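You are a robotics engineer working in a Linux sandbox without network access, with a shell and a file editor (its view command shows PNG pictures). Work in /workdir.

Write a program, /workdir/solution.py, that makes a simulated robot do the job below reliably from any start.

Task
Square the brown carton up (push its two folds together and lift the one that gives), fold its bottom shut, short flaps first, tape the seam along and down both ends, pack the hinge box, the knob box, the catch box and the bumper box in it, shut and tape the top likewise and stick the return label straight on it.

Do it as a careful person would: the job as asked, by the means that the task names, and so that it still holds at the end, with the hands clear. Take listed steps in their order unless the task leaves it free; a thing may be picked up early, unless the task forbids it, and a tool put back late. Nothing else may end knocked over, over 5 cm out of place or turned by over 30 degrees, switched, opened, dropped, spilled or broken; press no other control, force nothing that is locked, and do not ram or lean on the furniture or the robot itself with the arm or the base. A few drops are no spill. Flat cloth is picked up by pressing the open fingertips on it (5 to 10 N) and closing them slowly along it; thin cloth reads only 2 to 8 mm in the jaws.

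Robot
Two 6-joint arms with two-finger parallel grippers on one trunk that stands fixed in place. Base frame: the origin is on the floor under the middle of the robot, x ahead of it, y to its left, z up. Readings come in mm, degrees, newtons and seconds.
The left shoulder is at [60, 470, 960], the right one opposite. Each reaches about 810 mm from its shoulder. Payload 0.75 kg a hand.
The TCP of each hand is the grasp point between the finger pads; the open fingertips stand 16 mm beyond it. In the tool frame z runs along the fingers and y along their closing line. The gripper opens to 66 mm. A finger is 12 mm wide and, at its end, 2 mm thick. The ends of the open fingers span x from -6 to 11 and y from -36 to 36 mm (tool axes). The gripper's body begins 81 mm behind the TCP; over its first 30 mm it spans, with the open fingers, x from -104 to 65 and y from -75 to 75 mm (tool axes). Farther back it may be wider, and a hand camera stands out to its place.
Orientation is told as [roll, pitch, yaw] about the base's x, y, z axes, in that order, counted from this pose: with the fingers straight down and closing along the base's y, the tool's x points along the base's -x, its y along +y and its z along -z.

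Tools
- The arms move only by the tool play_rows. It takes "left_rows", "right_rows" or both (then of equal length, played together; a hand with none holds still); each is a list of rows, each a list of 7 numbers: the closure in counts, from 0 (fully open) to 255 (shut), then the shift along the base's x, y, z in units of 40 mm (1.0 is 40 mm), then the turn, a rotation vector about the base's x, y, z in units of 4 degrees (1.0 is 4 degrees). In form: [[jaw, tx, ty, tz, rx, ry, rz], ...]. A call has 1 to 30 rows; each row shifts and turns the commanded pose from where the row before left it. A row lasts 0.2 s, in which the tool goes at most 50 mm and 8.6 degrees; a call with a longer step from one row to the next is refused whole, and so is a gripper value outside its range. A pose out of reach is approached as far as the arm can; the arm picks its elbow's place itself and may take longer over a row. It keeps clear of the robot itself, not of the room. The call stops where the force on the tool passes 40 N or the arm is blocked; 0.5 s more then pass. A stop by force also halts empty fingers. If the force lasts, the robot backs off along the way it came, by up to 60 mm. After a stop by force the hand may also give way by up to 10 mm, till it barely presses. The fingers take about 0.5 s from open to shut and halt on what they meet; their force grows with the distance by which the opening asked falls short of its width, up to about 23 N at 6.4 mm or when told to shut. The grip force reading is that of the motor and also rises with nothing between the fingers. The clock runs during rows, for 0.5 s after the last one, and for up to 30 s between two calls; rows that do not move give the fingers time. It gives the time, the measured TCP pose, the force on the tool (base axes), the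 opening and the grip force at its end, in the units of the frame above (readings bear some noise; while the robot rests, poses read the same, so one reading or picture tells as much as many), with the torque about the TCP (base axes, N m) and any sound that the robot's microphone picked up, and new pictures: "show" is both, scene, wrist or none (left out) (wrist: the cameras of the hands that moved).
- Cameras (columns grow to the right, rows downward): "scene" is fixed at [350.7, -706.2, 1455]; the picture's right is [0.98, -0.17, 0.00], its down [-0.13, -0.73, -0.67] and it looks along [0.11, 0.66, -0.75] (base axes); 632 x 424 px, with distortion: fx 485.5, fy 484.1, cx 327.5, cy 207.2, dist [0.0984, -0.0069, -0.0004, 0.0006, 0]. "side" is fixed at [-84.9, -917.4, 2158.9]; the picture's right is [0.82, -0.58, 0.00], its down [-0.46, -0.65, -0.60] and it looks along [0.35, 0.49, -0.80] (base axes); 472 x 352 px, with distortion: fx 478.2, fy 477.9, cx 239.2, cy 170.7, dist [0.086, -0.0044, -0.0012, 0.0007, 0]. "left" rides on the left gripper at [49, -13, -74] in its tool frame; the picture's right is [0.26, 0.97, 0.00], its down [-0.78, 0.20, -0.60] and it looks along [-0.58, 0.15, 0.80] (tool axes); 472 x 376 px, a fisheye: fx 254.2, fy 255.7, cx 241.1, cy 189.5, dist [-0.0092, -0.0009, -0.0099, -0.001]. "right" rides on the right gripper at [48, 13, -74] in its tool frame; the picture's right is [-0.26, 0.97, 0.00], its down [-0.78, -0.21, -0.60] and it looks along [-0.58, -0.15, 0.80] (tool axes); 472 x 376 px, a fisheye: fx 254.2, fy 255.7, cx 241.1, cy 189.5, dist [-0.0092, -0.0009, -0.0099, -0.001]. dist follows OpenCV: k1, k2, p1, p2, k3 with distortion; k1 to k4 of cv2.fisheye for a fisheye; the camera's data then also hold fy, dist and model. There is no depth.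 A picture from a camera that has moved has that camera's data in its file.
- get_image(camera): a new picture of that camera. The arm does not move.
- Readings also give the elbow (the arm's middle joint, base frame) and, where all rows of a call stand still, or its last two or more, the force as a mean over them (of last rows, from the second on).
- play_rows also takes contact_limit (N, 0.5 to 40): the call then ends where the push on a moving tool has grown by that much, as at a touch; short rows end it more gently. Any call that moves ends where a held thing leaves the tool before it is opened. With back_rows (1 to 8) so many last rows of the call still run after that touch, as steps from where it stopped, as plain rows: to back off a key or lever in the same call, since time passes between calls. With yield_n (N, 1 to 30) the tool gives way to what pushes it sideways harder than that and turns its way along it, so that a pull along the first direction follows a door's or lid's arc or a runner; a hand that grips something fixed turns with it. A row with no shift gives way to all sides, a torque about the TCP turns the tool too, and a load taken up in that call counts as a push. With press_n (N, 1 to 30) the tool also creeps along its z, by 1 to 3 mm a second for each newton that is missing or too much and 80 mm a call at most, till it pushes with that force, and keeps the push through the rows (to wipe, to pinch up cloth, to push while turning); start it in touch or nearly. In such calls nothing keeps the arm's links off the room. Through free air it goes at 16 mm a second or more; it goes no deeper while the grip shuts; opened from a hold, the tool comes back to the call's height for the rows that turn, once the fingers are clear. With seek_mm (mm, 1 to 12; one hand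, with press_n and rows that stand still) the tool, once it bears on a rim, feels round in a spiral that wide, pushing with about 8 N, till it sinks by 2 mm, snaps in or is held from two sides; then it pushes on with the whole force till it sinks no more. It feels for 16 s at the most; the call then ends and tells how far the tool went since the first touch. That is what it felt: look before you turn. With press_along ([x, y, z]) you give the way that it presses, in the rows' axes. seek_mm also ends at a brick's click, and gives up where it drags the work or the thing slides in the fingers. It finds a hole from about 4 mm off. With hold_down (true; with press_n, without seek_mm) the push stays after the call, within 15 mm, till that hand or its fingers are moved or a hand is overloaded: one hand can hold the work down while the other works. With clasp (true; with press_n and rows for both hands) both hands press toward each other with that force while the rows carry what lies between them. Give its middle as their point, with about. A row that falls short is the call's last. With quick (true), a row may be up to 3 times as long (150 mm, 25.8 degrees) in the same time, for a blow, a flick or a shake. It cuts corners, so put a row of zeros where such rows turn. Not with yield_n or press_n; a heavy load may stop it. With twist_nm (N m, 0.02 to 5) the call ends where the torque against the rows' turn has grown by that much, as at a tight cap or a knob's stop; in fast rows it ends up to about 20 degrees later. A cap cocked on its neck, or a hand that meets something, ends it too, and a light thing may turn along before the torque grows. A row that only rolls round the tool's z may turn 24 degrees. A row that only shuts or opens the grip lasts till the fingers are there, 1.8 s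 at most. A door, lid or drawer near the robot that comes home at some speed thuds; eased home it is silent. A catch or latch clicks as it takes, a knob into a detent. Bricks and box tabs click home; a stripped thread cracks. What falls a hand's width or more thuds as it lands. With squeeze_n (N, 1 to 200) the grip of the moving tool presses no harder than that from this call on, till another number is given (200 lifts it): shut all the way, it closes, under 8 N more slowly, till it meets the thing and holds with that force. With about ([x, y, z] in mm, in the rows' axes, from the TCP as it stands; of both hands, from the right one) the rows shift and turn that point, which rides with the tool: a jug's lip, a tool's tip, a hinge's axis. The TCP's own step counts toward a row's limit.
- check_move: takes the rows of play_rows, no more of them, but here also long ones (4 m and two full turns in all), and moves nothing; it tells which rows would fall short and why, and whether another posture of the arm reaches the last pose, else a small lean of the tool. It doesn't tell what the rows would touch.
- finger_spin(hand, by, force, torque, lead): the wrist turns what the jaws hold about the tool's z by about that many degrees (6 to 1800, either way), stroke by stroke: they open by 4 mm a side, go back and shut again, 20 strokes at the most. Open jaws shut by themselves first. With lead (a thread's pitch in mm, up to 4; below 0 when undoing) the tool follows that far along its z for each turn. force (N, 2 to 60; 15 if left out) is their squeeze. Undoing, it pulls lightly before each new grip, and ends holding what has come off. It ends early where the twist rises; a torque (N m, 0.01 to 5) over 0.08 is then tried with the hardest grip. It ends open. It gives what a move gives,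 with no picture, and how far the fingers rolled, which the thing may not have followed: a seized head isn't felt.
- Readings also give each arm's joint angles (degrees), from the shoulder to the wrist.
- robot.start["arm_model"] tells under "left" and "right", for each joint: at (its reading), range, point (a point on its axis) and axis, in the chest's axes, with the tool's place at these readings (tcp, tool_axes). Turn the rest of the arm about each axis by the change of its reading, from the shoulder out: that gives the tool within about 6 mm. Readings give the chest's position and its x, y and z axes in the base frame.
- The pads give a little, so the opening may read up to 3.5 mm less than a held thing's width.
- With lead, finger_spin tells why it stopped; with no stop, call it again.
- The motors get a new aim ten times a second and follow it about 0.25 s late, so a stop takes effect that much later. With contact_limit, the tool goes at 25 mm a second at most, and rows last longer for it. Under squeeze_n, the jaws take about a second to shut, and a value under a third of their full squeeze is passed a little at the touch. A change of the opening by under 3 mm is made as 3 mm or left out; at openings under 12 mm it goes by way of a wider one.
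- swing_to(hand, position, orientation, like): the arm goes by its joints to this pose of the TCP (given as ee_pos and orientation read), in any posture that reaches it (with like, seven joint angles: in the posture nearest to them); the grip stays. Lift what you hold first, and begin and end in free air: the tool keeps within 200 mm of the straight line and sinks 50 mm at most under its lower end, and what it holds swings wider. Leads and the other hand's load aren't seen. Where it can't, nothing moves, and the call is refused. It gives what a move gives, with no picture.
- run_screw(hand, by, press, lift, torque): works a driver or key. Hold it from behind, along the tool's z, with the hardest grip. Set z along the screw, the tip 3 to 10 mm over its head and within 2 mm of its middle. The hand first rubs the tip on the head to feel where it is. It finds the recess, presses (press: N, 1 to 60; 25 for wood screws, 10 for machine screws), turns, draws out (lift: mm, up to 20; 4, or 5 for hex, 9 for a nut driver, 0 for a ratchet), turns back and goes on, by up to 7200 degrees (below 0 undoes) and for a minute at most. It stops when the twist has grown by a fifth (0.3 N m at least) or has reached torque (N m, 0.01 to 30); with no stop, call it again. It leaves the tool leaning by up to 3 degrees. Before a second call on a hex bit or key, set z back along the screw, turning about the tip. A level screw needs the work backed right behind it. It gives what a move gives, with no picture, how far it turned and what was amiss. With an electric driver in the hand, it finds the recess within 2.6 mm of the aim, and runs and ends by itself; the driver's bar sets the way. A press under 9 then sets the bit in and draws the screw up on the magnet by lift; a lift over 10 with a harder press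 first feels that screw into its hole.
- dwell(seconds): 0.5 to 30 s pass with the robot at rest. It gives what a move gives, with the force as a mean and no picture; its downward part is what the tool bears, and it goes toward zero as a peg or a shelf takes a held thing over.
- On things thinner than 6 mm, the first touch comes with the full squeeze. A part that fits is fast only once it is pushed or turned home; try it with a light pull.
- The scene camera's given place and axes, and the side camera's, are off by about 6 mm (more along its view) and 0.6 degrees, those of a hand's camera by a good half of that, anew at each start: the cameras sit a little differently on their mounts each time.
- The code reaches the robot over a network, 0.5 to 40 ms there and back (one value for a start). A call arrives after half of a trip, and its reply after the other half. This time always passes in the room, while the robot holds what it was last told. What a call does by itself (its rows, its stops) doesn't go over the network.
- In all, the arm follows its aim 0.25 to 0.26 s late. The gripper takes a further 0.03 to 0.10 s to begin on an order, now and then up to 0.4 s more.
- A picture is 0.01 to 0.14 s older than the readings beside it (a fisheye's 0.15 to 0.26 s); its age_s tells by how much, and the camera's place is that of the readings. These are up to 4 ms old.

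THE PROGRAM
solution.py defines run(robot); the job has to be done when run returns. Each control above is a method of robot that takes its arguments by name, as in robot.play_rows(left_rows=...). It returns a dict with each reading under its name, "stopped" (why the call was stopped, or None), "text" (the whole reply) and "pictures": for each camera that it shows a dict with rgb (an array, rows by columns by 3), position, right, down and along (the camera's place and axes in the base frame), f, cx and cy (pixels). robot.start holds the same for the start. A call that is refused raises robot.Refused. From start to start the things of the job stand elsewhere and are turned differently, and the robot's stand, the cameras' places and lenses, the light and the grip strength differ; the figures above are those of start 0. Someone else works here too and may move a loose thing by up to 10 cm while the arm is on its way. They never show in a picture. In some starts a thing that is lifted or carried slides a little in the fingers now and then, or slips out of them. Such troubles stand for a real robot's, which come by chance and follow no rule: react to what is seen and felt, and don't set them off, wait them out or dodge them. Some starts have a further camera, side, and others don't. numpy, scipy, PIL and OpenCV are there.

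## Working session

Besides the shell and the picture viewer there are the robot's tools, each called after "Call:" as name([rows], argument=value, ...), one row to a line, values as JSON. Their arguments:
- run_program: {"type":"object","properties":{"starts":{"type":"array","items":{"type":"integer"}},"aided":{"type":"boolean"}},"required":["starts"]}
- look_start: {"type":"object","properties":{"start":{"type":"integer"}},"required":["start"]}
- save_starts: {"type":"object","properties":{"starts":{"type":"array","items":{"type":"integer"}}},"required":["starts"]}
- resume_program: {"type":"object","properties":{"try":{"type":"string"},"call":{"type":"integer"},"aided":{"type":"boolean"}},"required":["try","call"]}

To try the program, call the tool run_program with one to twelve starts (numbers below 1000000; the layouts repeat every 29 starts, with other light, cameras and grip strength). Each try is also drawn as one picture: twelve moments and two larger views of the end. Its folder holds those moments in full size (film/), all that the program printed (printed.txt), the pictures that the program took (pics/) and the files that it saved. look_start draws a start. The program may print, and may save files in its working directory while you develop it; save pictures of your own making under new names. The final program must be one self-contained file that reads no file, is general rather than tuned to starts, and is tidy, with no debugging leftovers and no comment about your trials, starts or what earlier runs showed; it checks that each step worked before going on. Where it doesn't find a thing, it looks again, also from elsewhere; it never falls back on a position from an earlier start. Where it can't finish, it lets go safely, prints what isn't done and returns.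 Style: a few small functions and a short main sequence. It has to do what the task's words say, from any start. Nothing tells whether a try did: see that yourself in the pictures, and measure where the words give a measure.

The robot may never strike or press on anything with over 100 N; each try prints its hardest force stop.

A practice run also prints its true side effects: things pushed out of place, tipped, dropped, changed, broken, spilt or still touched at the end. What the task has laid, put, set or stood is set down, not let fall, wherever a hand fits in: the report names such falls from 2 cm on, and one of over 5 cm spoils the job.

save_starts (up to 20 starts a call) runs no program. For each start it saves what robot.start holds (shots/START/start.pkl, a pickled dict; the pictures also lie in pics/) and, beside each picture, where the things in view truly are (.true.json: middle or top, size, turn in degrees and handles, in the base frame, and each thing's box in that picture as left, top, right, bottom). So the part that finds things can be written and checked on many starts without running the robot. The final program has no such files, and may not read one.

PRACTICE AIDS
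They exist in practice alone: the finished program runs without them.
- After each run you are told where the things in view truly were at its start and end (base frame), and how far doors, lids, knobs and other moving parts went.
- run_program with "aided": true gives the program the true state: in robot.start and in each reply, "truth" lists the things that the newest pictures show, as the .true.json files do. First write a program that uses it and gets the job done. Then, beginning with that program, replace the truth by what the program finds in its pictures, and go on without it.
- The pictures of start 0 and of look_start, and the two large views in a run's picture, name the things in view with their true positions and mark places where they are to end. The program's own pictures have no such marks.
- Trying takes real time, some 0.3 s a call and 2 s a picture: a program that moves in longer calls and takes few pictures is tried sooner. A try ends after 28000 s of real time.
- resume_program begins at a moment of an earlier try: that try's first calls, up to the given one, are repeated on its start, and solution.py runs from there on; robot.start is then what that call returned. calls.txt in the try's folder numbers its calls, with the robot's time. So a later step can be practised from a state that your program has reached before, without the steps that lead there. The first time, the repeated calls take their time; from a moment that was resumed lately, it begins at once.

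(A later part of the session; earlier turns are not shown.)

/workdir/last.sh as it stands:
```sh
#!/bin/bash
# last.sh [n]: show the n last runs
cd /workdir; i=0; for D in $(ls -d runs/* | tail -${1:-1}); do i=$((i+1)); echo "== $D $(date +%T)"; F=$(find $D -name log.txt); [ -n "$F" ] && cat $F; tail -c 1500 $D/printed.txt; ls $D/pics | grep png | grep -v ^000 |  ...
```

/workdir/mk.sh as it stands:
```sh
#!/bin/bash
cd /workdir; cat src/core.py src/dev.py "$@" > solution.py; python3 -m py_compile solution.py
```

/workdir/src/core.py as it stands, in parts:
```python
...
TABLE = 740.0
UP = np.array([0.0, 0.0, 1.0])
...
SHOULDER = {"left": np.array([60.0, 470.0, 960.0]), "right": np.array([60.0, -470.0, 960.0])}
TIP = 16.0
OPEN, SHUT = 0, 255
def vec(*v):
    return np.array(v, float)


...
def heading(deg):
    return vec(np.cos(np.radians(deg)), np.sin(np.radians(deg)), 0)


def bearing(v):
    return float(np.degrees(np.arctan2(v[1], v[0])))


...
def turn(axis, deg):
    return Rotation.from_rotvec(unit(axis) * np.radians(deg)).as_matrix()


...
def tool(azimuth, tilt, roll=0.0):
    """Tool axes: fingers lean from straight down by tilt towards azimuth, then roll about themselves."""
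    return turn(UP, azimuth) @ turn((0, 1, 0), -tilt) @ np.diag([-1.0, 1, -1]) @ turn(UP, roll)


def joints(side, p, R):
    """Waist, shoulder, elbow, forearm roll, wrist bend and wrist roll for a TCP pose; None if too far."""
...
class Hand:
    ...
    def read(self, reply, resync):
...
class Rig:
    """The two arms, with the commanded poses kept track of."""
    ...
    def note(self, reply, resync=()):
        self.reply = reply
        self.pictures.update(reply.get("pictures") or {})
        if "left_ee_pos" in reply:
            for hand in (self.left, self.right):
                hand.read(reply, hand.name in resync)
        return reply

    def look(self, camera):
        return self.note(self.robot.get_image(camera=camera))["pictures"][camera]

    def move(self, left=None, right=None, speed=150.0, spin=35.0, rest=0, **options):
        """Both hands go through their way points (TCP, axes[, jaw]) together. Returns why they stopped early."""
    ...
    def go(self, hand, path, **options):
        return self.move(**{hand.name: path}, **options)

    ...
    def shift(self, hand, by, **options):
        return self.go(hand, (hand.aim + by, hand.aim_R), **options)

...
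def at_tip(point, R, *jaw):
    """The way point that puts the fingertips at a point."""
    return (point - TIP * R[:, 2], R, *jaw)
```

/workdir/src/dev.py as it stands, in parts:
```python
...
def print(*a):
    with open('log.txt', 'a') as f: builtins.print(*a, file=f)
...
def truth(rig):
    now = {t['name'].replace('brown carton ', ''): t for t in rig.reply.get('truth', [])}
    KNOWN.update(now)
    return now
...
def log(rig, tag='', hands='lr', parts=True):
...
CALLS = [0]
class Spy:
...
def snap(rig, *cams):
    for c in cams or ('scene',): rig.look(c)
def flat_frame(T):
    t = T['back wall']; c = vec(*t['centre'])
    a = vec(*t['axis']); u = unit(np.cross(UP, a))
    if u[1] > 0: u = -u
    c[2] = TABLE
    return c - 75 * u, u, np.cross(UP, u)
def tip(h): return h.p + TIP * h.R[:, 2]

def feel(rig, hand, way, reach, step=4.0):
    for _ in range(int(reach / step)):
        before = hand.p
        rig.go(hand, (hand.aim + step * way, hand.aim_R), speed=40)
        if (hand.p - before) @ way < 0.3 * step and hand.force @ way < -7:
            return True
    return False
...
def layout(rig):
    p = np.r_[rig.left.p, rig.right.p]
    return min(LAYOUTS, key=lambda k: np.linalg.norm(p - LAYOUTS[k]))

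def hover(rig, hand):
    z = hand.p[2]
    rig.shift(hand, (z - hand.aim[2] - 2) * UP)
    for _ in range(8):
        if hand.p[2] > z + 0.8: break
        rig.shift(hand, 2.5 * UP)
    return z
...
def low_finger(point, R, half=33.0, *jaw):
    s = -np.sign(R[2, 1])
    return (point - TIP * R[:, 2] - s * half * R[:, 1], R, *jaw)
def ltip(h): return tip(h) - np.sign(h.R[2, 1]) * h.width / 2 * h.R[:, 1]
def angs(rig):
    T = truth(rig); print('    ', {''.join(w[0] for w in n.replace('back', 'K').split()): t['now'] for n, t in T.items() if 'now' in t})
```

Call:
run_program(starts=[15,27], aided=true)

```text
start 15: the program ran to its end; ended at 58 s after 52 calls; force stops 1, the hardest at 46 N; side effects: return carton left bottom is still touched; return carton back bottom is still touched; picture: runs/012_start15/film.png
truly, at the start (base frame, mm): brown carton middle [428.0, -33.0, 742.0], turned -80.0 degrees; hinge box middle [375.0, 179.0, 755.0], turned -167.0 degrees; brown carton inside top [384.0, -40.0, 818.0], turned -80.0 degrees; knob box middle [308.0, 296.0, 760.0], turned -29.0 degrees; catch box middle [534.0, 162.0, 754.0], turned 122.0 degrees; bumper box middle [419.0, 286.0, 752.0], turned -36.0 degrees; return label middle [530.0, 322.0, 815.0], turned -93.0 degrees; brown carton front bottom flap middle [340.0, -48.0, 742.0], turned to 0.0 degrees (shut 90.0, open 0.0); brown carton left bottom flap middle [338.0, -13.0, 748.0], turned to 0.0 degrees (shut 90.0, open 0.0); brown carton back bottom flap middle [366.0, -196.0, 751.0], turned to 0.0 degrees (shut 90.0, open 0.0); brown carton left wall middle [421.0, 2.0, 748.0], turned to 2.0 degrees (shut 90.0, open 0.0); brown carton back wall middle [454.0, -180.0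, 751.0], turned to 178.0 degrees (shut 90.0, open 0.0); brown carton right bottom flap middle [376.0, -230.0, 744.0], turned to -0.0 degrees (shut 90.0, open 0.0); brown carton right wall middle [460.0, -215.0, 744.0], turned to 2.0 degrees (shut 90.0, open 0.0); label feeder middle [556.0, 320.0, 777.0], turned -93.0 degrees; brown carton left top flap middle [505.0, 17.0, 748.0], turned to 0.0 degrees (shut 90.0, open 0.0)
truly, at the end (base frame, mm): brown carton middle [453.0, 38.0, 775.0], turned -57.0 degrees; hinge box middle [375.0, 179.0, 755.0], turned -167.0 degrees; brown carton inside top [402.0, 33.0, 848.0], turned -57.0 degrees; knob box middle [308.0, 296.0, 760.0], turned -29.0 degrees; catch box middle [527.0, 226.0, 754.0], turned 85.0 degrees; bumper box middle [419.0, 286.0, 752.0], turned -36.0 degrees; return label middle [530.0, 322.0, 815.0], turned -93.0 degrees; brown carton front bottom flap middle [378.0, -10.0, 774.0], turned to 0.0 degrees (shut 90.0, open 0.0); brown carton left bottom flap middle [360.0, 25.0, 778.0], turned to -6.5 degrees (shut 90.0, open 0.0); brown carton back bottom flap middle [452.0, -126.0, 835.0], turned to 2.4 degrees (shut 90.0, open 0.0); brown carton right bottom flap middle [476.0, -155.0, 835.0], turned to -1.7 degrees (shut 90.0, open 0.0); brown carton left wall middle [432.0, 69.0, 775.0], turned to 5.7 degrees (shut 90.0, open 0.0); brown carton back wall middle [526.0, -77.0, 837.0], turned to 174.3 degrees (shut 90.0, open 0.0); brown carton right wall middle [547.0, -109.0, 837.0], turned to 5.7 degrees (shut 90.0, open 0.0); brown carton front top flap middle [527.0, 86.0, 776.0], turned to 0.2 degrees (shut 90.0, open 0.0); brown carton left top flap middle [504.0, 116.0, 776.0], turned to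 -0.1 degrees (shut 90.0, open 0.0)
truly, parts that move: brown carton front bottom flap turns from 90 (shut) to 0 (open) degrees: 0 at the start, -2.2 to 0.3 on the way, 0 at the end; brown carton left bottom flap turns from 90 (shut) to 0 (open) degrees: 0 at the start, -6.5 to 0.1 on the way, -6.5 at the end; brown carton back bottom flap turns from 90 (shut) to 0 (open) degrees: 0 at the start, -5.9 to 3.6 on the way, 2.4 at the end; brown carton left wall turns from 90 (shut) to 0 (open) degrees: 2 at the start, 2 to 15.5 on the way, 5.7 at the end; brown carton back wall turns from 90 (shut) to 0 (open) degrees: 178 at the start, 164.5 to 178 on the way, 174.3 at the end; brown carton right bottom flap turns from 90 (shut) to 0 (open) degrees: -0 at the start, -3 to 6.7 on the way, -1.7 at the end; brown carton right wall turns from 90 (shut) to 0 (open) degrees: 2 at the start, 2 to 15.5 on the way, 5.7 at the end; brown carton left top flap turns from 90 (shut) to 0 (open) degrees: 0 at the start, -0.1 to 0 on the way, -0.1 at the end

start 27: the program ran to its end; ended at 29 s after 36 calls; force stops 0; side effects: return carton left bottom is still touched; return carton right bottom is still touched; picture: runs/012_start27/film.png
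truly, at the start (base frame, mm): brown carton middle [456.0, -51.0, 742.0], turned -80.0 degrees; hinge box middle [383.0, 134.0, 755.0], turned 113.0 degrees; brown carton inside top [412.0, -59.0, 818.0], turned -80.0 degrees; knob box middle [572.0, 221.0, 760.0], turned -78.0 degrees; catch box middle [533.0, 123.0, 754.0], turned -151.0 degrees; bumper box middle [485.0, 248.0, 752.0], turned -98.0 degrees; return label middle [668.0, 186.0, 815.0], turned -90.0 degrees; brown carton back bottom flap middle [393.0, -214.0, 751.0], turned to 0.0 degrees (shut 90.0, open 0.0); brown carton front bottom flap middle [368.0, -66.0, 742.0], turned to 0.0 degrees (shut 90.0, open 0.0); brown carton left bottom flap middle [366.0, -31.0, 748.0], turned to 0.0 degrees (shut 90.0, open 0.0); brown carton right bottom flap middle [403.0, -248.0, 744.0], turned to -0.0 degrees (shut 90.0, open 0.0); brown carton back wall middle [481.0, -199.0, 751.0], turned to 178.0 degrees (shut 90.0, open 0.0); brown carton left wall middle [450.0, -17.0, 748.0], turned to 2.0 degrees (shut 90.0, open 0.0); brown carton right wall middle [487.0, -234.0, 744.0], turned to 2.0 degrees (shut 90.0, open 0.0); label feeder middle [694.0, 186.0, 777.0], turned -90.0 degrees; brown carton back top flap middle [569.0, -184.0, 751.0], turned to 0.0 degrees (shut 90.0, open 0.0)
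truly, at the end (base frame, mm): brown carton middle [461.0, -60.0, 760.0], turned -81.0 degrees; hinge box middle [383.0, 134.0, 755.0], turned 113.0 degrees; brown carton inside top [420.0, -57.0, 839.0], turned -81.0 degrees; knob box middle [572.0, 221.0, 760.0], turned -78.0 degrees; catch box middle [533.0, 123.0, 754.0], turned -151.0 degrees; bumper box middle [485.0, 248.0, 752.0], turned -98.0 degrees; return label middle [668.0, 186.0, 815.0], turned -90.0 degrees; brown carton front bottom flap middle [374.0, -74.0, 759.0], turned to -9.0 degrees (shut 90.0, open 0.0); brown carton left bottom flap middle [372.0, -39.0, 761.0], turned to 9.1 degrees (shut 90.0, open 0.0); brown carton right bottom flap middle [408.0, -253.0, 796.0], turned to 8.1 degrees (shut 90.0, open 0.0); brown carton back bottom flap middle [398.0, -218.0, 798.0], turned to -8.2 degrees (shut 90.0, open 0.0); brown carton left wall middle [456.0, -25.0, 762.0], turned to 2.0 degrees (shut 90.0, open 0.0); brown carton back wall middle [486.0, -205.0, 788.0], turned to 178.0 degrees (shut 90.0, open 0.0); brown carton front top flap middle [549.0, -46.0, 756.0], turned to 1.1 degrees (shut 90.0, open 0.0); brown carton left top flap middle [540.0, -11.0, 758.0], turned to -0.5 degrees (shut 90.0, open 0.0); blue tape gun middle [516.0, -453.0, 769.0], turned -8.0 degrees
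truly, parts that move: brown carton back bottom flap turns from 90 (shut) to 0 (open) degrees: 0 at the start, -8.2 to 0 on the way, -8.2 at the end; brown carton front bottom flap turns from 90 (shut) to 0 (open) degrees: 0 at the start, -9 to 0 on the way, -9 at the end; brown carton left bottom flap turns from 90 (shut) to 0 (open) degrees: 0 at the start, 0 to 9.1 on the way, 9.1 at the end; brown carton right bottom flap turns from 90 (shut) to 0 (open) degrees: -0 at the start, -0 to 8.1 on the way, 8.1 at the end; brown carton back wall turns from 90 (shut) to 0 (open) degrees: 178 at the start, 178 to 178 on the way, 178 at the end; brown carton left wall turns from 90 (shut) to 0 (open) degrees: 2 at the start, 2 to 2 on the way, 2 at the end; brown carton right wall turns from 90 (shut) to 0 (open) degrees: 2 at the start, 2 to 2 on the way, 2 at the end; brown carton back top flap turns from 90 (shut) to 0 (open) degrees: 0 at the start, 0 to 0 on the way, 0 at the end
```

```bash
cd /workdir && ./last.sh 2
```

```text
== runs/012_start15 17:58:59
left [-78.  55.  69.  57.  48. -10.]
right [  7.  26. 132.  86.  38. -57.]
[felt] #9 l: tip 314,-84,767 e 2,4,4 F -0,7,9 w66 | r: tip 391,-298,764 e -3,-0,11 F -10,-6,20 w65 | lw=2 carton:428,-33,742 y-80 inside:384,-40,818 y-80
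[130.7, -142.6, 3.8] [386.5, -92.9, 2.2]
dz 8.9
dz 9.0
dz 9.0
dz 9.2
dz 9.4
in [128.6, -130.6, 13.1] 9.1
[] #20 l: tip 326,-79,776 e -3,5,-9 F 1,-4,-1 w66 | lw=2 carton:428,-33,742 y-80 inside:384,-40,818 y-80
in [127.2, -121.9, 13.0] 9.0
[] #21 l: tip 334,-77,776 e -4,6,-9 F -0,0,-0 w66 | lw=2 carton:428,-33,742 y-80 inside:384,-40,818 y-80
in [126.6, -113.4, 12.6] 8.6
[] #22 l: tip 342,-75,775 e -5,7,-10 F -2,4,1 w66 | lw=2 carton:435,-31,742 y-82 inside:391,-38,818 y-82
pressed [131.8, -110.6, 6.5] 2.5
[] #26 l: tip 345,-79,769 e -2,2,8 F -4,10,13 w65 | lw=2 carton:438,-35,742 y-82 inside:394,-41,819 y-82
[under] #30 l: tip 346,-80,769 e -2,2,8 F -4,8,12 w65 | r: tip 394,-280,764 e 5,-14,8 F -4,-13,13 w66 | lw=3 inside:394,-41,819 y-81
[369.6, -87.7, 2.0]
[w6] #31 l: tip 346,-80,769 e -2,2,8 F -3,9,13 w65 | r: tip 389,-273,778 e -0,-6,-1 F 3,-2,-7 w66 | lw=9 inside:395,-41,819 y-81
[362.9, -91.4, 15.8]
[w12] #32 l: tip 346,-80,769 e -2,2,8 F -5,9,13 w65 | r: tip 388,-270,793 e 0,-5,-0 F 6,-1,-5 w66 | lw=15 rbf=2 inside:395,-41,819 y-81
[359.8, -91.1, 31.0]
[w20] #33 l: tip 347,-81,773 e -1,0,11 F -5,12,18 w66 | r: tip 387,-270,806 e -0,-10,-7 F 7,-4,-12 w66 | Kbf=-4 fbf=-2 lw=16 rbf=5 inside:395,-42,822 y-82
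[359.3, -92.4, 44.2]
[w30] #34 l: tip 347,-82,779 e -1,-0,17 F -10,18,24 w66 | r: tip 385,-269,823 e -0,-19,-12 F 5,-8,-15 w66 | Kbf=-6 fbf=-2 lw=14 rbf=7 inside:395,-39,828 y-82
[357.9, -94.1, 61.7]
[] #36 l: tip 347,-82,779 e -1,-0,17 F -10,18,24 w66 | r: tip 385,-269,823 e -0,-19,-12 F 5,-8,-15 w66 | Kbf=-6 fbf=-2 lw=14 rbf=7 carton:439,-39,750 y-82 t4 inside:395,-39,828 y-82
  #37 left hand out of reach, approached as far as the arm can row 2 (row 2: the arm would meet the robot's body; short by 9.0 mm and 0.0 degrees)
[left out] #37 l: tip 344,-78,781 e 0,0,0 F 6,-1,13 w66 | r: tip 383,-264,826 e 0,0,0 F 1,-5,-9 w66 | Kbf=-6 lw=15 rbf=7 carton:437,-34,751 y-82 t5 inside:392,-34,828 y-82
  #38 left hand out of reach, approached as far as the arm can row 1 (row 1: the arm would meet the robot's body; short by 31.0 mm and 0.0 degrees)
[anchor] #40 l: tip 333,-80,779 e -11,-2,5 F 0,10,19 w9 | r: tip 383,-263,827 e 0,1,1 F 1,-7,-10 w66 | lbf=-4 lw=2 carton:435,-29,764 y-82 t11 inside:387,-21,839 y-82
[w40] #41 l: tip 363,-67,786 e 19,10,11 F 5,12,23 w7 | r: tip 468,-230,846 e 8,-17,-2 F -6,-12,-7 w66 | Kbf=3 lbf=-4 lw=2 rbf=-2 carton:450,11,770 y-67 t15 inside:400,10,844 y-67
[w50] #42 l: tip 367,-64,791 e 23,13,16 F 1,20,29 w7 | r: tip 478,-222,856 e 11,-27,-8 F -6,-15,-12 w66 | Kbf=3 lbf=-5 lw=2 rbf=-2 carton:451,17,774 y-65 t16 inside:400,17,846 y-65
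[w60] #43 l: tip 368,-63,793 e 24,14,18 F -0,21,31 w6 | r: tip 484,-218,861 e 19,-40,-16 F -2,-19,-13 w66 | Kbf=3 lbf=-5 lw=2 rbf=-2 carton:451,20,775 y-64 t17 inside:400,20,848 y-64
  #44 STOP stopped in row 2 (left hand): the force on the tool passed its limit at 46 N (the readings are from after the 
[w70] #44 l: tip 370,-62,794 e 0,0,0 F 0,-2,0 w6 | r: tip 488,-216,865 e 0,0,0 F 2,0,0 w66 | Kbf=3 lbf=-5 lw=2 rbf=-3 carton:452,22,776 y-63 t18 inside:401,21,848 y-63
  #45 STOP stopped in row 8 (right hand): the arm was blocked
[w80] #45 l: tip 373,-58,798 e 0,0,0 F 1,0,0 w6 | r: tip 496,-208,872 e 0,0,0 F 1,1,-1 w66 | Kbf=3 lbf=-5 lw=2 rbf=-3 carton:452,28,778 y-61 t19 inside:400,28,850 y-61
  #46 STOP stopped in row 9 (right hand): the arm was blocked
[w90] #46 l: tip 376,-53,802 e 0,0,0 F -1,1,-0 w6 | r: tip 506,-197,883 e 0,0,0 F 2,2,1 w66 | Kbf=4 lbf=-5 lw=2 rbf=-3 carton:452,36,781 y-59 t21 inside:399,35,853 y-59
  #47 STOP stopped in row 9 (right hand): the arm was blocked
[w100] #47 l: tip 376,-51,803 e 0,0,0 F -1,1,1 w5 | r: tip 510,-192,885 e 0,0,0 F 2,0,-0 w66 | Kbf=4 lbf=-5 lw=2 rbf=-3 carton:451,40,782 y-58 t21 inside:398,39,853 y-58
     {'fbf': -0.0, 'rbf': -3.0, 'lbf': -5.5, 'Kbf': 3.6, 'rw': 2.2, 'Kw': 177.8, 'lw': 2.2, 'rtf': -0.0, 'Ktf': 0.0}
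     {'fbf': 0.0, 'lbf': -5.8, 'Kbf': 3.2, 'rbf': -2.5, 'lw': 4.6, 'Kw': 175.4, 'rw': 4.6, 'ftf': 0.2, 'ltf': -0.1}
     {'fbf': 0.0, 'lbf': -6.5, 'Kbf': 2.4, 'rbf': -1.7, 'lw': 5.7, 'Kw': 174.3, 'rw': 5.7, 'ftf': 0.2, 'ltf': -0.1}
022_left 026_left 031_left 040_left 041_right 056_scene 057_left 061_scene 
== runs/012_start27 17:58:59
left [-76.  60.  59.  54.  50.  -2.]
right [  3.  29. 127.  79.  40. -52.]
[felt] #9 l: tip 338,-104,771 e -1,3,5 F -4,6,9 w66 | r: tip 415,-316,759 e -5,1,9 F -10,-4,17 w65 | lw=2 carton:456,-51,742 y-80 inside:412,-59,818 y-80
[131.6, -145.6, 8.4] [385.0, -95.0, -3.0]
dz 9.1
dz 9.2
dz 9.4
dz 9.6
dz 10.0
in [129.2, -130.8, 18.6] 9.9
[] #20 l: tip 353,-99,781 e -3,5,-8 F -1,2,-0 w66 | lw=2 carton:456,-51,742 y-80 inside:412,-59,818 y-80
in [128.8, -119.5, 20.5] 11.9
[] #21 l: tip 364,-97,783 e -1,5,-6 F -2,7,1 w66 | lw=2 carton:456,-51,742 y-80 inside:412,-59,818 y-80
in [130.1, -113.6, 22.3] 13.7
[] #22 l: tip 370,-97,785 e -2,4,-4 F -4,7,2 w66 | lw=2 carton:456,-51,742 y-80 inside:412,-59,818 y-80
pressed [134.7, -112.2, 18.7] 10.0
[] #26 l: tip 371,-101,782 e -1,-0,10 F -4,10,13 w65 | lw=2 carton:459,-55,742 y-80 inside:415,-63,818 y-80
[under] #30 l: tip 373,-101,781 e 0,-0,10 F -4,8,12 w65 | r: tip 421,-298,760 e 6,-14,6 F -1,-8,6 w66 | lw=2 carton:460,-54,742 y-80 inside:416,-62,819 y-80
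[369.3, -86.8, -2.4]
[w6] #31 l: tip 372,-102,783 e -1,-1,12 F -6,12,16 w65 | r: tip 417,-299,771 e 1,-12,-8 F 6,-3,-12 w66 | Kbf=-6 fbf=-3 lbf=4 lw=2 rbf=6 carton:459,-56,744 y-80 t1 inside:417,-63,822 y-80
[369.6, -91.5, 9.2]
[w12] #32 l: tip 372,-103,787 e -1,-2,15 F -7,14,20 w65 | r: tip 417,-299,785 e 2,-15,-8 F 7,-5,-12 w66 | Kbf=-7 fbf=-4 lbf=5 lw=2 rbf=7 carton:460,-57,749 y-80 t3 inside:417,-61,826 y-80
[370.2, -91.5, 23.5]
[w20] #33 l: tip 373,-104,791 e 0,-3,20 F -9,16,22 w65 | r: tip 418,-299,802 e 4,-20,-11 F 7,-6,-13 w66 | Kbf=-8 fbf=-6 lbf=6 lw=2 rbf=8 carton:461,-59,754 y-81 t5 inside:418,-59,832 y-81
[370.4, -90.3, 40.3]
[w30] #34 l: tip 373,-105,797 e 1,-3,26 F -10,20,28 w64 | r: tip 419,-298,822 e 6,-29,-13 F 6,-10,-14 w66 | Kbf=-8 fbf=-9 lbf=9 lw=2 rbf=8 carton:461,-60,760 y-81 t8 inside:420,-57,839 y-81
[369.4, -89.8, 60.6]
[] #36 l: tip 373,-105,797 e 1,-3,26 F -10,20,28 w64 | r: tip 419,-298,822 e 6,-29,-13 F 6,-10,-14 w66 | Kbf=-8 fbf=-9 lbf=9 lw=2 rbf=8 carton:461,-60,760 y-81 t8 inside:420,-57,839 y-81
022_left 026_left 031_left 040_left 041_right 
```

```bash
cd /workdir && cat > exp/e3.py <<'E'
def pick(side,point,az,tilt):
    c=[(abs(q[5]),r) for r in (90,-90) for q in [joints(side,low_finger(point,tool(az,tilt,r))[0],tool(az,tilt,r))] if q is not None]
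    return tool(az,tilt,min(c)[1])
def rise(rig,h,z):
    rig.shift(h,(h.p[2]-h.aim[2]+2)*UP)
    for k in range(10):
        if h.p[2]>z-0.7: break
        rig.shift(h,min(max(z-h.p[2],1.5),5)*UP,speed=40)
def B(rig,beta,roll,height):
    L,R=rig.left,rig.right
    c,u,v=flat_frame(truth(rig)); au=bearing(u); lf=c-185*u
    P=lambda s,w,z: lf+s*u+w*v+z*UP
    S=lambda p: ((p-lf)@np.array([u,v,UP]).T).round(1).tolist()
    OL=lambda b: turn(v,-28)@tool(au+90,b,roll)
    RL=OL(beta); RR=pick('right',P(385,-20,0),au+180-25,32)
    print(RL[:,2]*100,joints('left',at_tip(P(125,-140,0),RL)[0],RL))
    rig.move(left=at_tip(P(125,-142,80),RL,SHUT),right=low_finger(P(386,-20,80),RR))
    rig.move(left=at_tip(P(125,-142,6),RL),right=low_finger(P(386,-20,6),RR))
    feel(rig,L,-UP,30,3); feel(rig,R,-UP,30,3); log(rig,'felt'); print(S(tip(L)),S(ltip(R)))
    z=hover(rig,R)
    z0=L.p[2]; rise(rig,L,z0+height)
    for k in range(3):
        rig.shift(L,(-118-(tip(L)-lf)@v)/(3-k)*v+(z0+height-L.p[2])*UP,speed=40); print('in',S(tip(L)),round(L.p[2]-z0,1))
    snap(rig,'left')
    rig.shift(L,(L.p[2]-L.aim[2]-10)*UP,speed=30); print('pressed',S(tip(L)),round(L.p[2]-z0,1)); log(rig,'','l'); snap(rig,'left')
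    c,u,v=flat_frame(truth(rig)); lf=c-185*u
    for k in range(3):
        rig.shift(R,(361-(ltip(R)-lf)@u)/(3-k)*u+(z-R.p[2])*UP,speed=40)
    log(rig,'under'); print(S(ltip(R)))
    arc=lambda a,r=145: low_finger(P(218+r*np.cos(np.radians(a)),-20,2+r*np.sin(np.radians(a))),RR)
    for a in (8,16,25,35):
        rig.move(right=arc(a),speed=50); log(rig,f'w{a}')
    snap(rig,'left'); log(rig)
    if truth(rig).get('left wall',{}).get('now',0)<8: return
    pt=L.aim+TIP*L.aim_R[:,2]; rig.move(left=at_tip(pt,OL(48)),spin=15); log(rig,'leaned'); snap(rig,'left')
    for top in (35,60,90,115):
        rig.move(right=[arc(a) for a in range(10,top+1,5) if a>=min(35,top-40)],speed=80); log(rig,f'w{top}')
        rig.move(right=[arc(a) for a in range(top,max(top-55,4),-5)],speed=80,rest=3); log(rig,f'back')
    snap(rig,'scene','left'); angs(rig)
    rig.note(rig.robot.dwell(seconds=10)); angs(rig)
def run(robot):
    rig=Rig(Spy(robot))
    B(rig,*{27:(30,0,1.5),6:(35,-90,6),23:(18,0,5)}[layout(rig)])
E
./mk.sh exp/e3.py; python3 - <<'E'
exec(open('/workdir/src/core.py').read())
np.set_printoptions(precision=2,suppress=True)
for b,r in ((30,0),(35,90),(35,-90),(18,0),(48,0),(48,-90)):
    R=turn(vec(1,0,0),-28)@tool(0,b,r); print(R[:,2],joints('left',at_tip(vec(350,-125,740),R)[0],R))
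E
```

```text
[ 0.5  -0.41 -0.76] [ -70.26   58.16   64.56   44.     28.67 -111.83]
[ 0.57 -0.38 -0.72] [-72.02  59.18  64.42  54.71  31.53 -32.76]
[ 0.57 -0.38 -0.72] [-72.02  59.18  64.42  54.71  31.53 147.24]
[ 0.31 -0.45 -0.84] [-65.88  57.67  61.97  12.06  28.45 -79.38]
[ 0.74 -0.31 -0.59] [ -76.2    63.95   60.63   71.8    42.91 -139.79]
[ 0.74 -0.31 -0.59] [-76.2   63.95  60.63  71.8   42.91 130.21]
```

```bash
cd /workdir && sed -i 's/6:(35,-90,6)/6:(35,90,6)/' exp/e3.py && ./mk.sh exp/e3.py
```

```text
(no output)
```

Call:
run_program(starts=[27,6,23], aided=true)

```text
start 27: the program ran to its end; ended at 33 s after 39 calls; force stops 0; side effects: none; picture: runs/013_start27/film.png
truly, at the start (base frame, mm): brown carton middle [456.0, -51.0, 742.0], turned -80.0 degrees; hinge box middle [383.0, 134.0, 755.0], turned 113.0 degrees; brown carton inside top [412.0, -59.0, 818.0], turned -80.0 degrees; knob box middle [572.0, 221.0, 760.0], turned -78.0 degrees; catch box middle [533.0, 123.0, 754.0], turned -151.0 degrees; bumper box middle [485.0, 248.0, 752.0], turned -98.0 degrees; return label middle [668.0, 186.0, 815.0], turned -90.0 degrees; brown carton back bottom flap middle [393.0, -214.0, 751.0], turned to 0.0 degrees (shut 90.0, open 0.0); brown carton front bottom flap middle [368.0, -66.0, 742.0], turned to 0.0 degrees (shut 90.0, open 0.0); brown carton left bottom flap middle [366.0, -31.0, 748.0], turned to 0.0 degrees (shut 90.0, open 0.0); brown carton right bottom flap middle [403.0, -248.0, 744.0], turned to -0.0 degrees (shut 90.0, open 0.0); brown carton back wall middle [481.0, -199.0, 751.0], turned to 178.0 degrees (shut 90.0, open 0.0); brown carton left wall middle [450.0, -17.0, 748.0], turned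 to 2.0 degrees (shut 90.0, open 0.0); brown carton right wall middle [487.0, -234.0, 744.0], turned to 2.0 degrees (shut 90.0, open 0.0); label feeder middle [694.0, 186.0, 777.0], turned -90.0 degrees; brown carton back top flap middle [569.0, -184.0, 751.0], turned to 0.0 degrees (shut 90.0, open 0.0)
truly, at the end (base frame, mm): brown carton middle [476.0, -27.0, 742.0], turned -86.0 degrees; hinge box middle [383.0, 134.0, 755.0], turned 113.0 degrees; brown carton inside top [432.0, -30.0, 819.0], turned -86.0 degrees; knob box middle [572.0, 221.0, 760.0], turned -78.0 degrees; catch box middle [533.0, 123.0, 754.0], turned -151.0 degrees; bumper box middle [485.0, 248.0, 752.0], turned -98.0 degrees; return label middle [668.0, 186.0, 815.0], turned -90.0 degrees; brown carton front bottom flap middle [388.0, -34.0, 742.0], turned to -0.2 degrees (shut 90.0, open 0.0); brown carton left bottom flap middle [389.0, 2.0, 748.0], turned to 0.6 degrees (shut 90.0, open 0.0); brown carton right wall middle [490.0, -212.0, 744.0], turned to 2.0 degrees (shut 90.0, open 0.0); brown carton back wall middle [487.0, -177.0, 751.0], turned to 178.0 degrees (shut 90.0, open 0.0); brown carton right bottom flap middle [405.0, -218.0, 745.0], turned to -0.0 degrees (shut 90.0, open 0.0); brown carton back bottom flap middle [398.0, -183.0, 751.0], turned to 0.1 degrees (shut 90.0, open 0.0); brown carton left wall middle [474.0, 8.0, 748.0], turned to 2.0 degrees (shut 90.0, open 0.0); brown carton back top flap middle [576.0, -170.0, 751.0], turned to 0.1 degrees (shut 90.0, open 0.0); blue tape gun middle [516.0, -453.0, 769.0], turned -8.0 degrees
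truly, parts that move: brown carton back bottom flap turns from 90 (shut) to 0 (open) degrees: 0 at the start, 0 to 0.1 on the way, 0.1 at the end; brown carton front bottom flap turns from 90 (shut) to 0 (open) degrees: 0 at the start, -0.3 to 0 on the way, -0.2 at the end; brown carton left bottom flap turns from 90 (shut) to 0 (open) degrees: 0 at the start, 0 to 1.2 on the way, 0.6 at the end; brown carton right bottom flap turns from 90 (shut) to 0 (open) degrees: -0 at the start, -0 to -0 on the way, -0 at the end; brown carton back wall turns from 90 (shut) to 0 (open) degrees: 178 at the start, 167.1 to 178 on the way, 178 at the end; brown carton left wall turns from 90 (shut) to 0 (open) degrees: 2 at the start, 2 to 12.9 on the way, 2 at the end; brown carton right wall turns from 90 (shut) to 0 (open) degrees: 2 at the start, 2 to 12.9 on the way, 2 at the end; brown carton back top flap turns from 90 (shut) to 0 (open) degrees: 0 at the start, 0 to 0.1 on the way, 0.1 at the end

start 6: the program ran to its end; ended at 30 s after 36 calls; force stops 0; side effects: return carton front bottom is still touched; picture: runs/013_start6/film.png
truly, at the start (base frame, mm): brown carton middle [493.0, -78.0, 742.0], turned -79.0 degrees; hinge box middle [391.0, 192.0, 755.0], turned 93.0 degrees; brown carton inside top [450.0, -86.0, 818.0], turned -79.0 degrees; knob box middle [530.0, 343.0, 760.0], turned -116.0 degrees; catch box middle [477.0, 127.0, 754.0], turned 36.0 degrees; bumper box middle [597.0, 144.0, 752.0], turned -108.0 degrees; return label middle [637.0, 261.0, 815.0], turned -75.0 degrees; brown carton front bottom flap middle [406.0, -94.0, 742.0], turned to 0.0 degrees (shut 90.0, open 0.0); brown carton left bottom flap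 middle [404.0, -59.0, 748.0], turned to 0.0 degrees (shut 90.0, open 0.0); brown carton back bottom flap middle [434.0, -242.0, 751.0], turned to 0.0 degrees (shut 90.0, open 0.0); label feeder middle [663.0, 268.0, 777.0], turned -75.0 degrees; brown carton right bottom flap middle [444.0, -275.0, 744.0], turned to -0.0 degrees (shut 90.0, open 0.0); brown carton left wall middle [487.0, -43.0, 748.0], turned to 2.0 degrees (shut 90.0, open 0.0); brown carton back wall middle [521.0, -225.0, 751.0], turned to 178.0 degrees (shut 90.0, open 0.0); brown carton right wall middle [528.0, -260.0, 744.0], turned to 2.0 degrees (shut 90.0, open 0.0); brown carton left top flap middle [570.0, -28.0, 748.0], turned to 0.0 degrees (shut 90.0, open 0.0)
truly, at the end (base frame, mm): brown carton middle [478.0, -75.0, 818.0], turned -75.0 degrees; hinge box middle [391.0, 192.0, 755.0], turned 93.0 degrees; brown carton inside top [401.0, -93.0, 860.0], turned -75.0 degrees; knob box middle [530.0, 343.0, 760.0], turned -116.0 degrees; catch box middle [477.0, 127.0, 754.0], turned 36.0 degrees; bumper box middle [597.0, 144.0, 752.0], turned -108.0 degrees; return label middle [637.0, 261.0, 815.0], turned -75.0 degrees; brown carton front bottom flap middle [407.0, -96.0, 769.0], turned to -5.1 degrees (shut 90.0, open 0.0); brown carton left bottom flap middle [398.0, -62.0, 775.0], turned to 5.3 degrees (shut 90.0, open 0.0); brown carton right wall middle [523.0, -254.0, 829.0], turned to 2.0 degrees (shut 90.0, open 0.0); brown carton back wall middle [511.0, -221.0, 833.0], turned to 178.0 degrees (shut 90.0, open 0.0); brown carton right bottom flap middle [453.0, -274.0, 785.0], turned to -0.0 degrees (shut 90.0, open 0.0); brown carton left wall middle [465.0, -42.0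, 822.0], turned to 2.0 degrees (shut 90.0, open 0.0); brown carton back bottom flap middle [438.0, -242.0, 786.0], turned to 0.0 degrees (shut 90.0, open 0.0); brown carton back top flap middle [583.0, -200.0, 879.0], turned to 0.0 degrees (shut 90.0, open 0.0); blue tape gun middle [601.0, -462.0, 769.0], turned 37.0 degrees
truly, parts that move: brown carton front bottom flap turns from 90 (shut) to 0 (open) degrees: 0 at the start, -5.1 to 0 on the way, -5.1 at the end; brown carton left bottom flap turns from 90 (shut) to 0 (open) degrees: 0 at the start, 0 to 5.3 on the way, 5.3 at the end; brown carton back bottom flap turns from 90 (shut) to 0 (open) degrees: 0 at the start, 0 to 0 on the way, 0 at the end; brown carton right bottom flap turns from 90 (shut) to 0 (open) degrees: -0 at the start, -0 to -0 on the way, -0 at the end; brown carton left wall turns from 90 (shut) to 0 (open) degrees: 2 at the start, 2 to 2 on the way, 2 at the end; brown carton back wall turns from 90 (shut) to 0 (open) degrees: 178 at the start, 178 to 178 on the way, 178 at the end; brown carton right wall turns from 90 (shut) to 0 (open) degrees: 2 at the start, 2 to 2 on the way, 2 at the end; brown carton left top flap turns from 90 (shut) to 0 (open) degrees: 0 at the start, 0 to 0 on the way, 0 at the end

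start 23: the program ran to its end; ended at 23 s after 27 calls; force stops 0; side effects: return carton front bottom is still touched; picture: runs/013_start23/film.png
truly, at the start (base frame, mm): brown carton middle [492.0, -111.0, 742.0], turned -88.0 degrees; hinge box middle [374.0, 48.0, 755.0], turned -5.0 degrees; brown carton inside top [447.0, -112.0, 818.0], turned -88.0 degrees; knob box middle [365.0, 218.0, 760.0], turned -90.0 degrees; catch box middle [482.0, 92.0, 754.0], turned 91.0 degrees; bumper box middle [462.0, 191.0, 752.0], turned -96.0 degrees; return label middle [570.0, 140.0, 815.0], turned -81.0 degrees; brown carton left bottom flap middle [406.0, -78.0, 748.0], turned to 0.0 degrees (shut 90.0, open 0.0); brown carton front bottom flap middle [403.0, -113.0, 742.0], turned to 0.0 degrees (shut 90.0, open 0.0); brown carton back bottom flap middle [407.0, -263.0, 751.0], turned to 0.0 degrees (shut 90.0, open 0.0); brown carton left wall middle [490.0, -75.0, 748.0], turned to 2.0 degrees (shut 90.0, open 0.0); brown carton back wall middle [496.0, -260.0, 751.0], turned to 178.0 degrees (shut 90.0, open 0.0); label feeder middle [596.0, 144.0, 777.0], turned -81.0 degrees
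truly, at the end (base frame, mm): brown carton middle [494.0, -114.0, 742.0], turned -88.0 degrees; hinge box middle [374.0, 48.0, 755.0], turned -5.0 degrees; brown carton inside top [449.0, -116.0, 819.0], turned -88.0 degrees; knob box middle [365.0, 218.0, 760.0], turned -90.0 degrees; catch box middle [482.0, 92.0, 754.0], turned 91.0 degrees; bumper box middle [462.0, 191.0, 752.0], turned -96.0 degrees; return label middle [570.0, 140.0, 815.0], turned -81.0 degrees; brown carton front bottom flap middle [405.0, -117.0, 742.0], turned to -0.1 degrees (shut 90.0, open 0.0); brown carton left bottom flap middle [408.0, -82.0, 748.0], turned to 0.0 degrees (shut 90.0, open 0.0); brown carton back wall middle [499.0, -264.0, 751.0], turned to 178.0 degrees (shut 90.0, open 0.0); brown carton right bottom flap middle [415.0, -302.0, 744.0], turned to -0.0 degrees (shut 90.0, open 0.0); brown carton back bottom flap middle [410.0, -267.0, 751.0], turned to 0.0 degrees (shut 90.0, open 0.0); brown carton left wall middle [493.0, -79.0, 748.0], turned to 2.0 degrees (shut 90.0, open 0.0); brown carton back top flap middle [588.0, -261.0, 751.0], turned to 0.0 degrees (shut 90.0, open 0.0); blue tape gun middle [447.0, -474.0, 769.0], turned 5.0 degrees; brown carton front top flap middle [583.0, -111.0, 742.0], turned to 0.0 degrees (shut 90.0, open 0.0)
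truly, parts that move: brown carton left bottom flap turns from 90 (shut) to 0 (open) degrees: 0 at the start, 0 to 0 on the way, 0 at the end; brown carton front bottom flap turns from 90 (shut) to 0 (open) degrees: 0 at the start, -0.1 to 0 on the way, -0.1 at the end; brown carton back bottom flap turns from 90 (shut) to 0 (open) degrees: 0 at the start, 0 to 0 on the way, 0 at the end; brown carton left wall turns from 90 (shut) to 0 (open) degrees: 2 at the start, 2 to 2 on the way, 2 at the end; brown carton back wall turns from 90 (shut) to 0 (open) degrees: 178 at the start, 178 to 178 on the way, 178 at the end; brown carton back top flap turns from 90 (shut) to 0 (open) degrees: 0 at the start, 0 to 0 on the way, 0 at the end; brown carton left top flap turns from 90 (shut) to 0 (open) degrees: 0 at the start, 0 to 0 on the way, 0 at the end; brown carton front top flap turns from 90 (shut) to 0 (open) degrees: 0 at the start, 0 to 0 on the way, 0 at the end
```

```bash
cd /workdir && ./last.sh 3
```

```text
== runs/013_start23 18:04:15
[ 32. -44. -84.] [-66.  59.  60.  14.  30. -82.]
[felt] #6 l: tip 349,-124,741 e -1,5,4 F -5,12,10 w0 | r: tip 500,-347,793 e 8,14,32 F -9,1,34 w63 | lw=2 carton:492,-111,742 y-88 inside:447,-112,818 y-88
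[119.6, -143.0, 1.2] [370.8, -9.0, 35.0]
in [117.9, -138.1, 13.1] 11.8
in [118.0, -127.2, 16.2] 14.8
in [119.3, -118.8, 6.3] 4.9
pressed [123.5, -116.3, 2.2] 0.7
[] #18 l: tip 376,-127,742 e -3,1,6 F -5,9,9 w0 | lw=2 carton:493,-114,742 y-88 inside:449,-115,819 y-88
[under] #22 l: tip 376,-127,742 e -3,1,6 F -4,7,9 w0 | r: tip 486,-340,788 e -5,-1,0 F 1,0,1 w66 | lw=2 carton:494,-114,742 y-88 inside:449,-116,819 y-88
[361.0, -26.7, 30.1]
[w8] #23 l: tip 376,-127,742 e -2,1,6 F -4,7,9 w0 | r: tip 485,-339,784 e -7,2,4 F -3,-0,5 w66 | lw=2 carton:494,-114,742 y-88 inside:449,-116,819 y-88
[w16] #24 l: tip 376,-128,742 e -2,1,6 F -4,7,8 w0 | r: tip 482,-338,790 e -10,-2,-9 F -0,-1,-5 w66 | lw=2 carton:494,-114,742 y-88 inside:449,-116,819 y-88
[w25] #25 l: tip 376,-128,742 e -2,1,6 F -3,7,7 w0 | r: tip 483,-330,811 e -9,-2,-10 F 0,-0,-3 w66 | lw=2 carton:494,-114,742 y-88 inside:449,-116,819 y-88
[w35] #26 l: tip 376,-128,742 e -2,1,6 F -3,6,7 w0 | r: tip 483,-318,832 e -8,-3,-11 F 0,-0,-4 w66 | lw=2 carton:494,-114,742 y-88 inside:449,-116,819 y-88
[] #27 l: tip 376,-128,742 e -2,1,6 F -3,6,7 w0 | r: tip 483,-318,832 e -8,-3,-11 F 0,-0,-4 w66 | lw=2 carton:494,-114,742 y-88 inside:449,-116,819 y-88
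019_left 022_left 031_left 
== runs/013_start27 18:04:15
[ 56. -32. -76.] [ -74.   53.   75.   55.   34. -134.]
[felt] #8 l: tip 320,-85,749 e 1,5,6 F -3,10,10 w0 | r: tip 487,-300,756 e -3,-0,8 F -5,-3,10 w66 | lw=2 carton:456,-51,742 y-80 inside:412,-59,818 y-80
[120.1, -139.6, 8.8] [385.1, -23.6, -1.5]
in [116.6, -134.1, 11.7] 2.7
in [116.2, -128.1, 11.9] 2.9
in [117.1, -117.3, 14.2] 5.2
pressed [121.2, -116.1, 8.8] -0.4
[] #30 l: tip 343,-82,749 e -1,4,4 F -2,8,8 w0 | lw=2 carton:474,-52,742 y-85 inside:430,-55,818 y-85
[under] #34 l: tip 344,-82,749 e -0,3,4 F -2,6,8 w0 | r: tip 485,-284,756 e -3,-10,2 F -4,-3,4 w66 | lw=2 carton:474,-51,742 y-85 inside:430,-56,819 y-85
[368.9, -19.8, -1.2]
[w8] #35 l: tip 344,-82,749 e -0,3,4 F -4,7,8 w0 | r: tip 482,-284,773 e -1,-7,-7 F 7,-0,-6 w66 | lw=8 carton:475,-52,742 y-85 inside:430,-56,819 y-85
[w16] #36 l: tip 344,-82,749 e 0,3,4 F -2,6,6 w0 | r: tip 480,-283,790 e -3,-10,-9 F 4,-1,-6 w66 | lw=12 carton:474,-51,753 y-85 t5 inside:423,-56,825 y-85
[w25] #37 l: tip 343,-83,749 e -0,3,4 F -4,6,7 w0 | r: tip 481,-280,808 e -2,-15,-13 F 2,-3,-5 w66 | lw=13 carton:473,-49,770 y-83 t12 inside:414,-55,835 y-83
[w35] #38 l: tip 343,-83,749 e -1,3,4 F -4,6,8 w0 | r: tip 474,-256,831 e -7,-4,-12 F 0,0,-3 w66 | lw=2 carton:476,-27,742 y-86 inside:432,-30,819 y-86
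[] #39 l: tip 343,-83,749 e -1,3,4 F -4,6,8 w0 | r: tip 474,-256,831 e -7,-4,-12 F 0,0,-3 w66 | lw=2 carton:476,-27,742 y-86 inside:432,-30,819 y-86
033_left 036_left 045_left 
== runs/013_start6 18:04:15
[ 63. -27. -72.] [-73.  62.  58.  53.  41. -38.]
[felt] #9 l: tip 357,-114,745 e 0,4,2 F -4,6,8 w0 | r: tip 530,-326,754 e -2,-0,8 F -5,-2,10 w66 | rw=2 carton:493,-78,742 y-79 inside:450,-86,818 y-79
[121.4, -141.1, 4.7] [385.4, -21.4, -4.1]
in [115.8, -134.5, 11.3] 6.9
in [115.7, -126.8, 12.9] 8.5
in [117.8, -118.1, 16.7] 12.2
pressed [124.6, -116.2, 14.9] 10.1
[] #27 l: tip 382,-113,755 e 1,1,8 F -5,8,12 w0 | lw=2 carton:496,-81,742 y-79 inside:452,-90,818 y-79
[under] #31 l: tip 383,-113,755 e 2,1,8 F -4,8,11 w0 | r: tip 528,-318,754 e 2,-21,-3 F 4,-5,-1 w66 | lw=2 carton:496,-80,742 y-79 inside:453,-89,818 y-79
[373.7, -25.5, -3.5]
[w8] #32 l: tip 382,-114,755 e 0,-0,8 F -6,12,16 w0 | r: tip 525,-319,764 e -6,-14,-16 F 2,-4,-7 w66 | lw=2 carton:495,-81,756 y-79 t6 inside:443,-92,827 y-79
[w16] #33 l: tip 381,-115,756 e -0,-1,9 F -7,12,14 w0 | r: tip 526,-318,784 e -4,-17,-16 F 2,-4,-7 w66 | lw=2 carton:490,-81,783 y-78 t19 inside:424,-95,841 y-78
[w25] #34 l: tip 382,-115,757 e 1,-1,10 F -5,10,12 w0 | r: tip 528,-314,805 e -0,-21,-16 F 5,-4,-8 w66 | fbf=-3 lbf=4 lw=2 carton:481,-79,808 y-76 t29 inside:407,-97,853 y-76
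[w35] #35 l: tip 382,-117,760 e 0,-3,13 F -6,8,15 w0 | r: tip 528,-309,825 e 2,-29,-18 F 4,-7,-9 w66 | fbf=-5 lbf=5 lw=2 carton:478,-75,818 y-75 t32 inside:401,-93,860 y-75
[] #36 l: tip 382,-117,760 e 0,-3,13 F -6,8,15 w0 | r: tip 528,-309,825 e 2,-29,-18 F 4,-7,-9 w66 | fbf=-5 lbf=5 lw=2 carton:478,-75,818 y-75 t32 inside:401,-93,860 y-75
030_left 032_left 041_left 
```

```bash
cd /workdir && cat > exp/id.py <<'E'
def fk(side,q):
    h=heading(q[0]); up=np.radians(q[1]+11.3); fo=np.radians(q[1]+q[2])
    w=SHOULDER[side]+305.9*(np.sin(up)*h+np.cos(up)*UP)+300*(np.sin(fo)*h+np.cos(fo)*UP)
    R=tool(q[0],180-q[1]-q[2])@Rotation.from_euler('ZYZ',q[3:],degrees=True).as_matrix()
    return w+200*R[:,2],R
def run(robot):
    import json
    rig=Rig(Spy(robot)); c,u,v=flat_frame(truth(rig)); rng=np.random.default_rng(layout(rig))
    def rec(h,tag):
        with open('id.jsonl','a') as f: f.write(json.dumps(dict(side=h.name,tag=tag,call=CALLS[0],p=h.p.tolist(),R=h.R.tolist(),aim=h.aim.tolist(),aim_R=h.aim_R.tolist(),F=h.force.tolist(),T=rig.reply[h.name+'_ft_torque'],q=h.q.tolist()))+'\n')
    def swing(h,p,R):
        o=Rotation.from_matrix(R@tool(0,0).T).as_euler('xyz',degrees=True)
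        rig.note(robot_.swing_to(hand=h.name,position=list(map(float,p)),orientation=list(map(float,o)))); h.aim,h.aim_R=p,R
    robot_=rig.robot
    home={'left':(vec(330,420,1020),tool(0,10)),'right':(vec(330,-520,1020),tool(0,10))}
    for h in (rig.left,rig.right): swing(h,*home[h.name]); rec(h,'swing')
    for h in (rig.left,rig.right):
        n=0
        while n<16:
            p=c+vec(rng.uniform(-140,40),rng.uniform(-200,200),rng.uniform(70,300))
            az=bearing(p-SHOULDER[h.name])+rng.uniform(-60,60); R=tool(az,rng.uniform(0,60),rng.choice([0,0,90,-90])+rng.uniform(-20,20))
            q=joints(h.name,p,R)
            if q is None or not(q[1]<62 and 25<q[2]<150 and 22<q[4]<112 and abs(q[3])<110 and abs(q[5])<140): continue
            cam=p+R@vec(49,0,-74); d=R@vec(-0.58,0,0.8)
            if d[2]>-0.3 or np.linalg.norm((cam+d*(TABLE-cam[2])/d[2]-c)[:2])>170 or (p-200*R[:,2])[0]<170 or p[0]>520: continue
            q0=joints(h.name,h.aim,h.aim_R)
            s=rng.choice([-1,1],6)*vec(3,3,3,5,5,5)
            path=[fk(h.name,q0+(q-s-q0)*k/8) for k in range(1,9)]
            if min(x[0][2] for x in path)<800 or max(x[0][0] for x in path)>570: continue
            n+=1
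            if rig.go(h,path,speed=220,spin=40): continue
            rec(h,'far')
            rig.go(h,fk(h.name,q),speed=60); rec(h,'near'); rig.look(h.name)
            rig.go(h,fk(h.name,q-s),speed=60); rec(h,'back')
            if n%4==0:
                rig.note(robot_.dwell(seconds=3)); rec(h,'dwell')
        swing(h,*home[h.name]); rec(h,'swing')
E
./mk.sh exp/id.py
```

```text
(no output)
```

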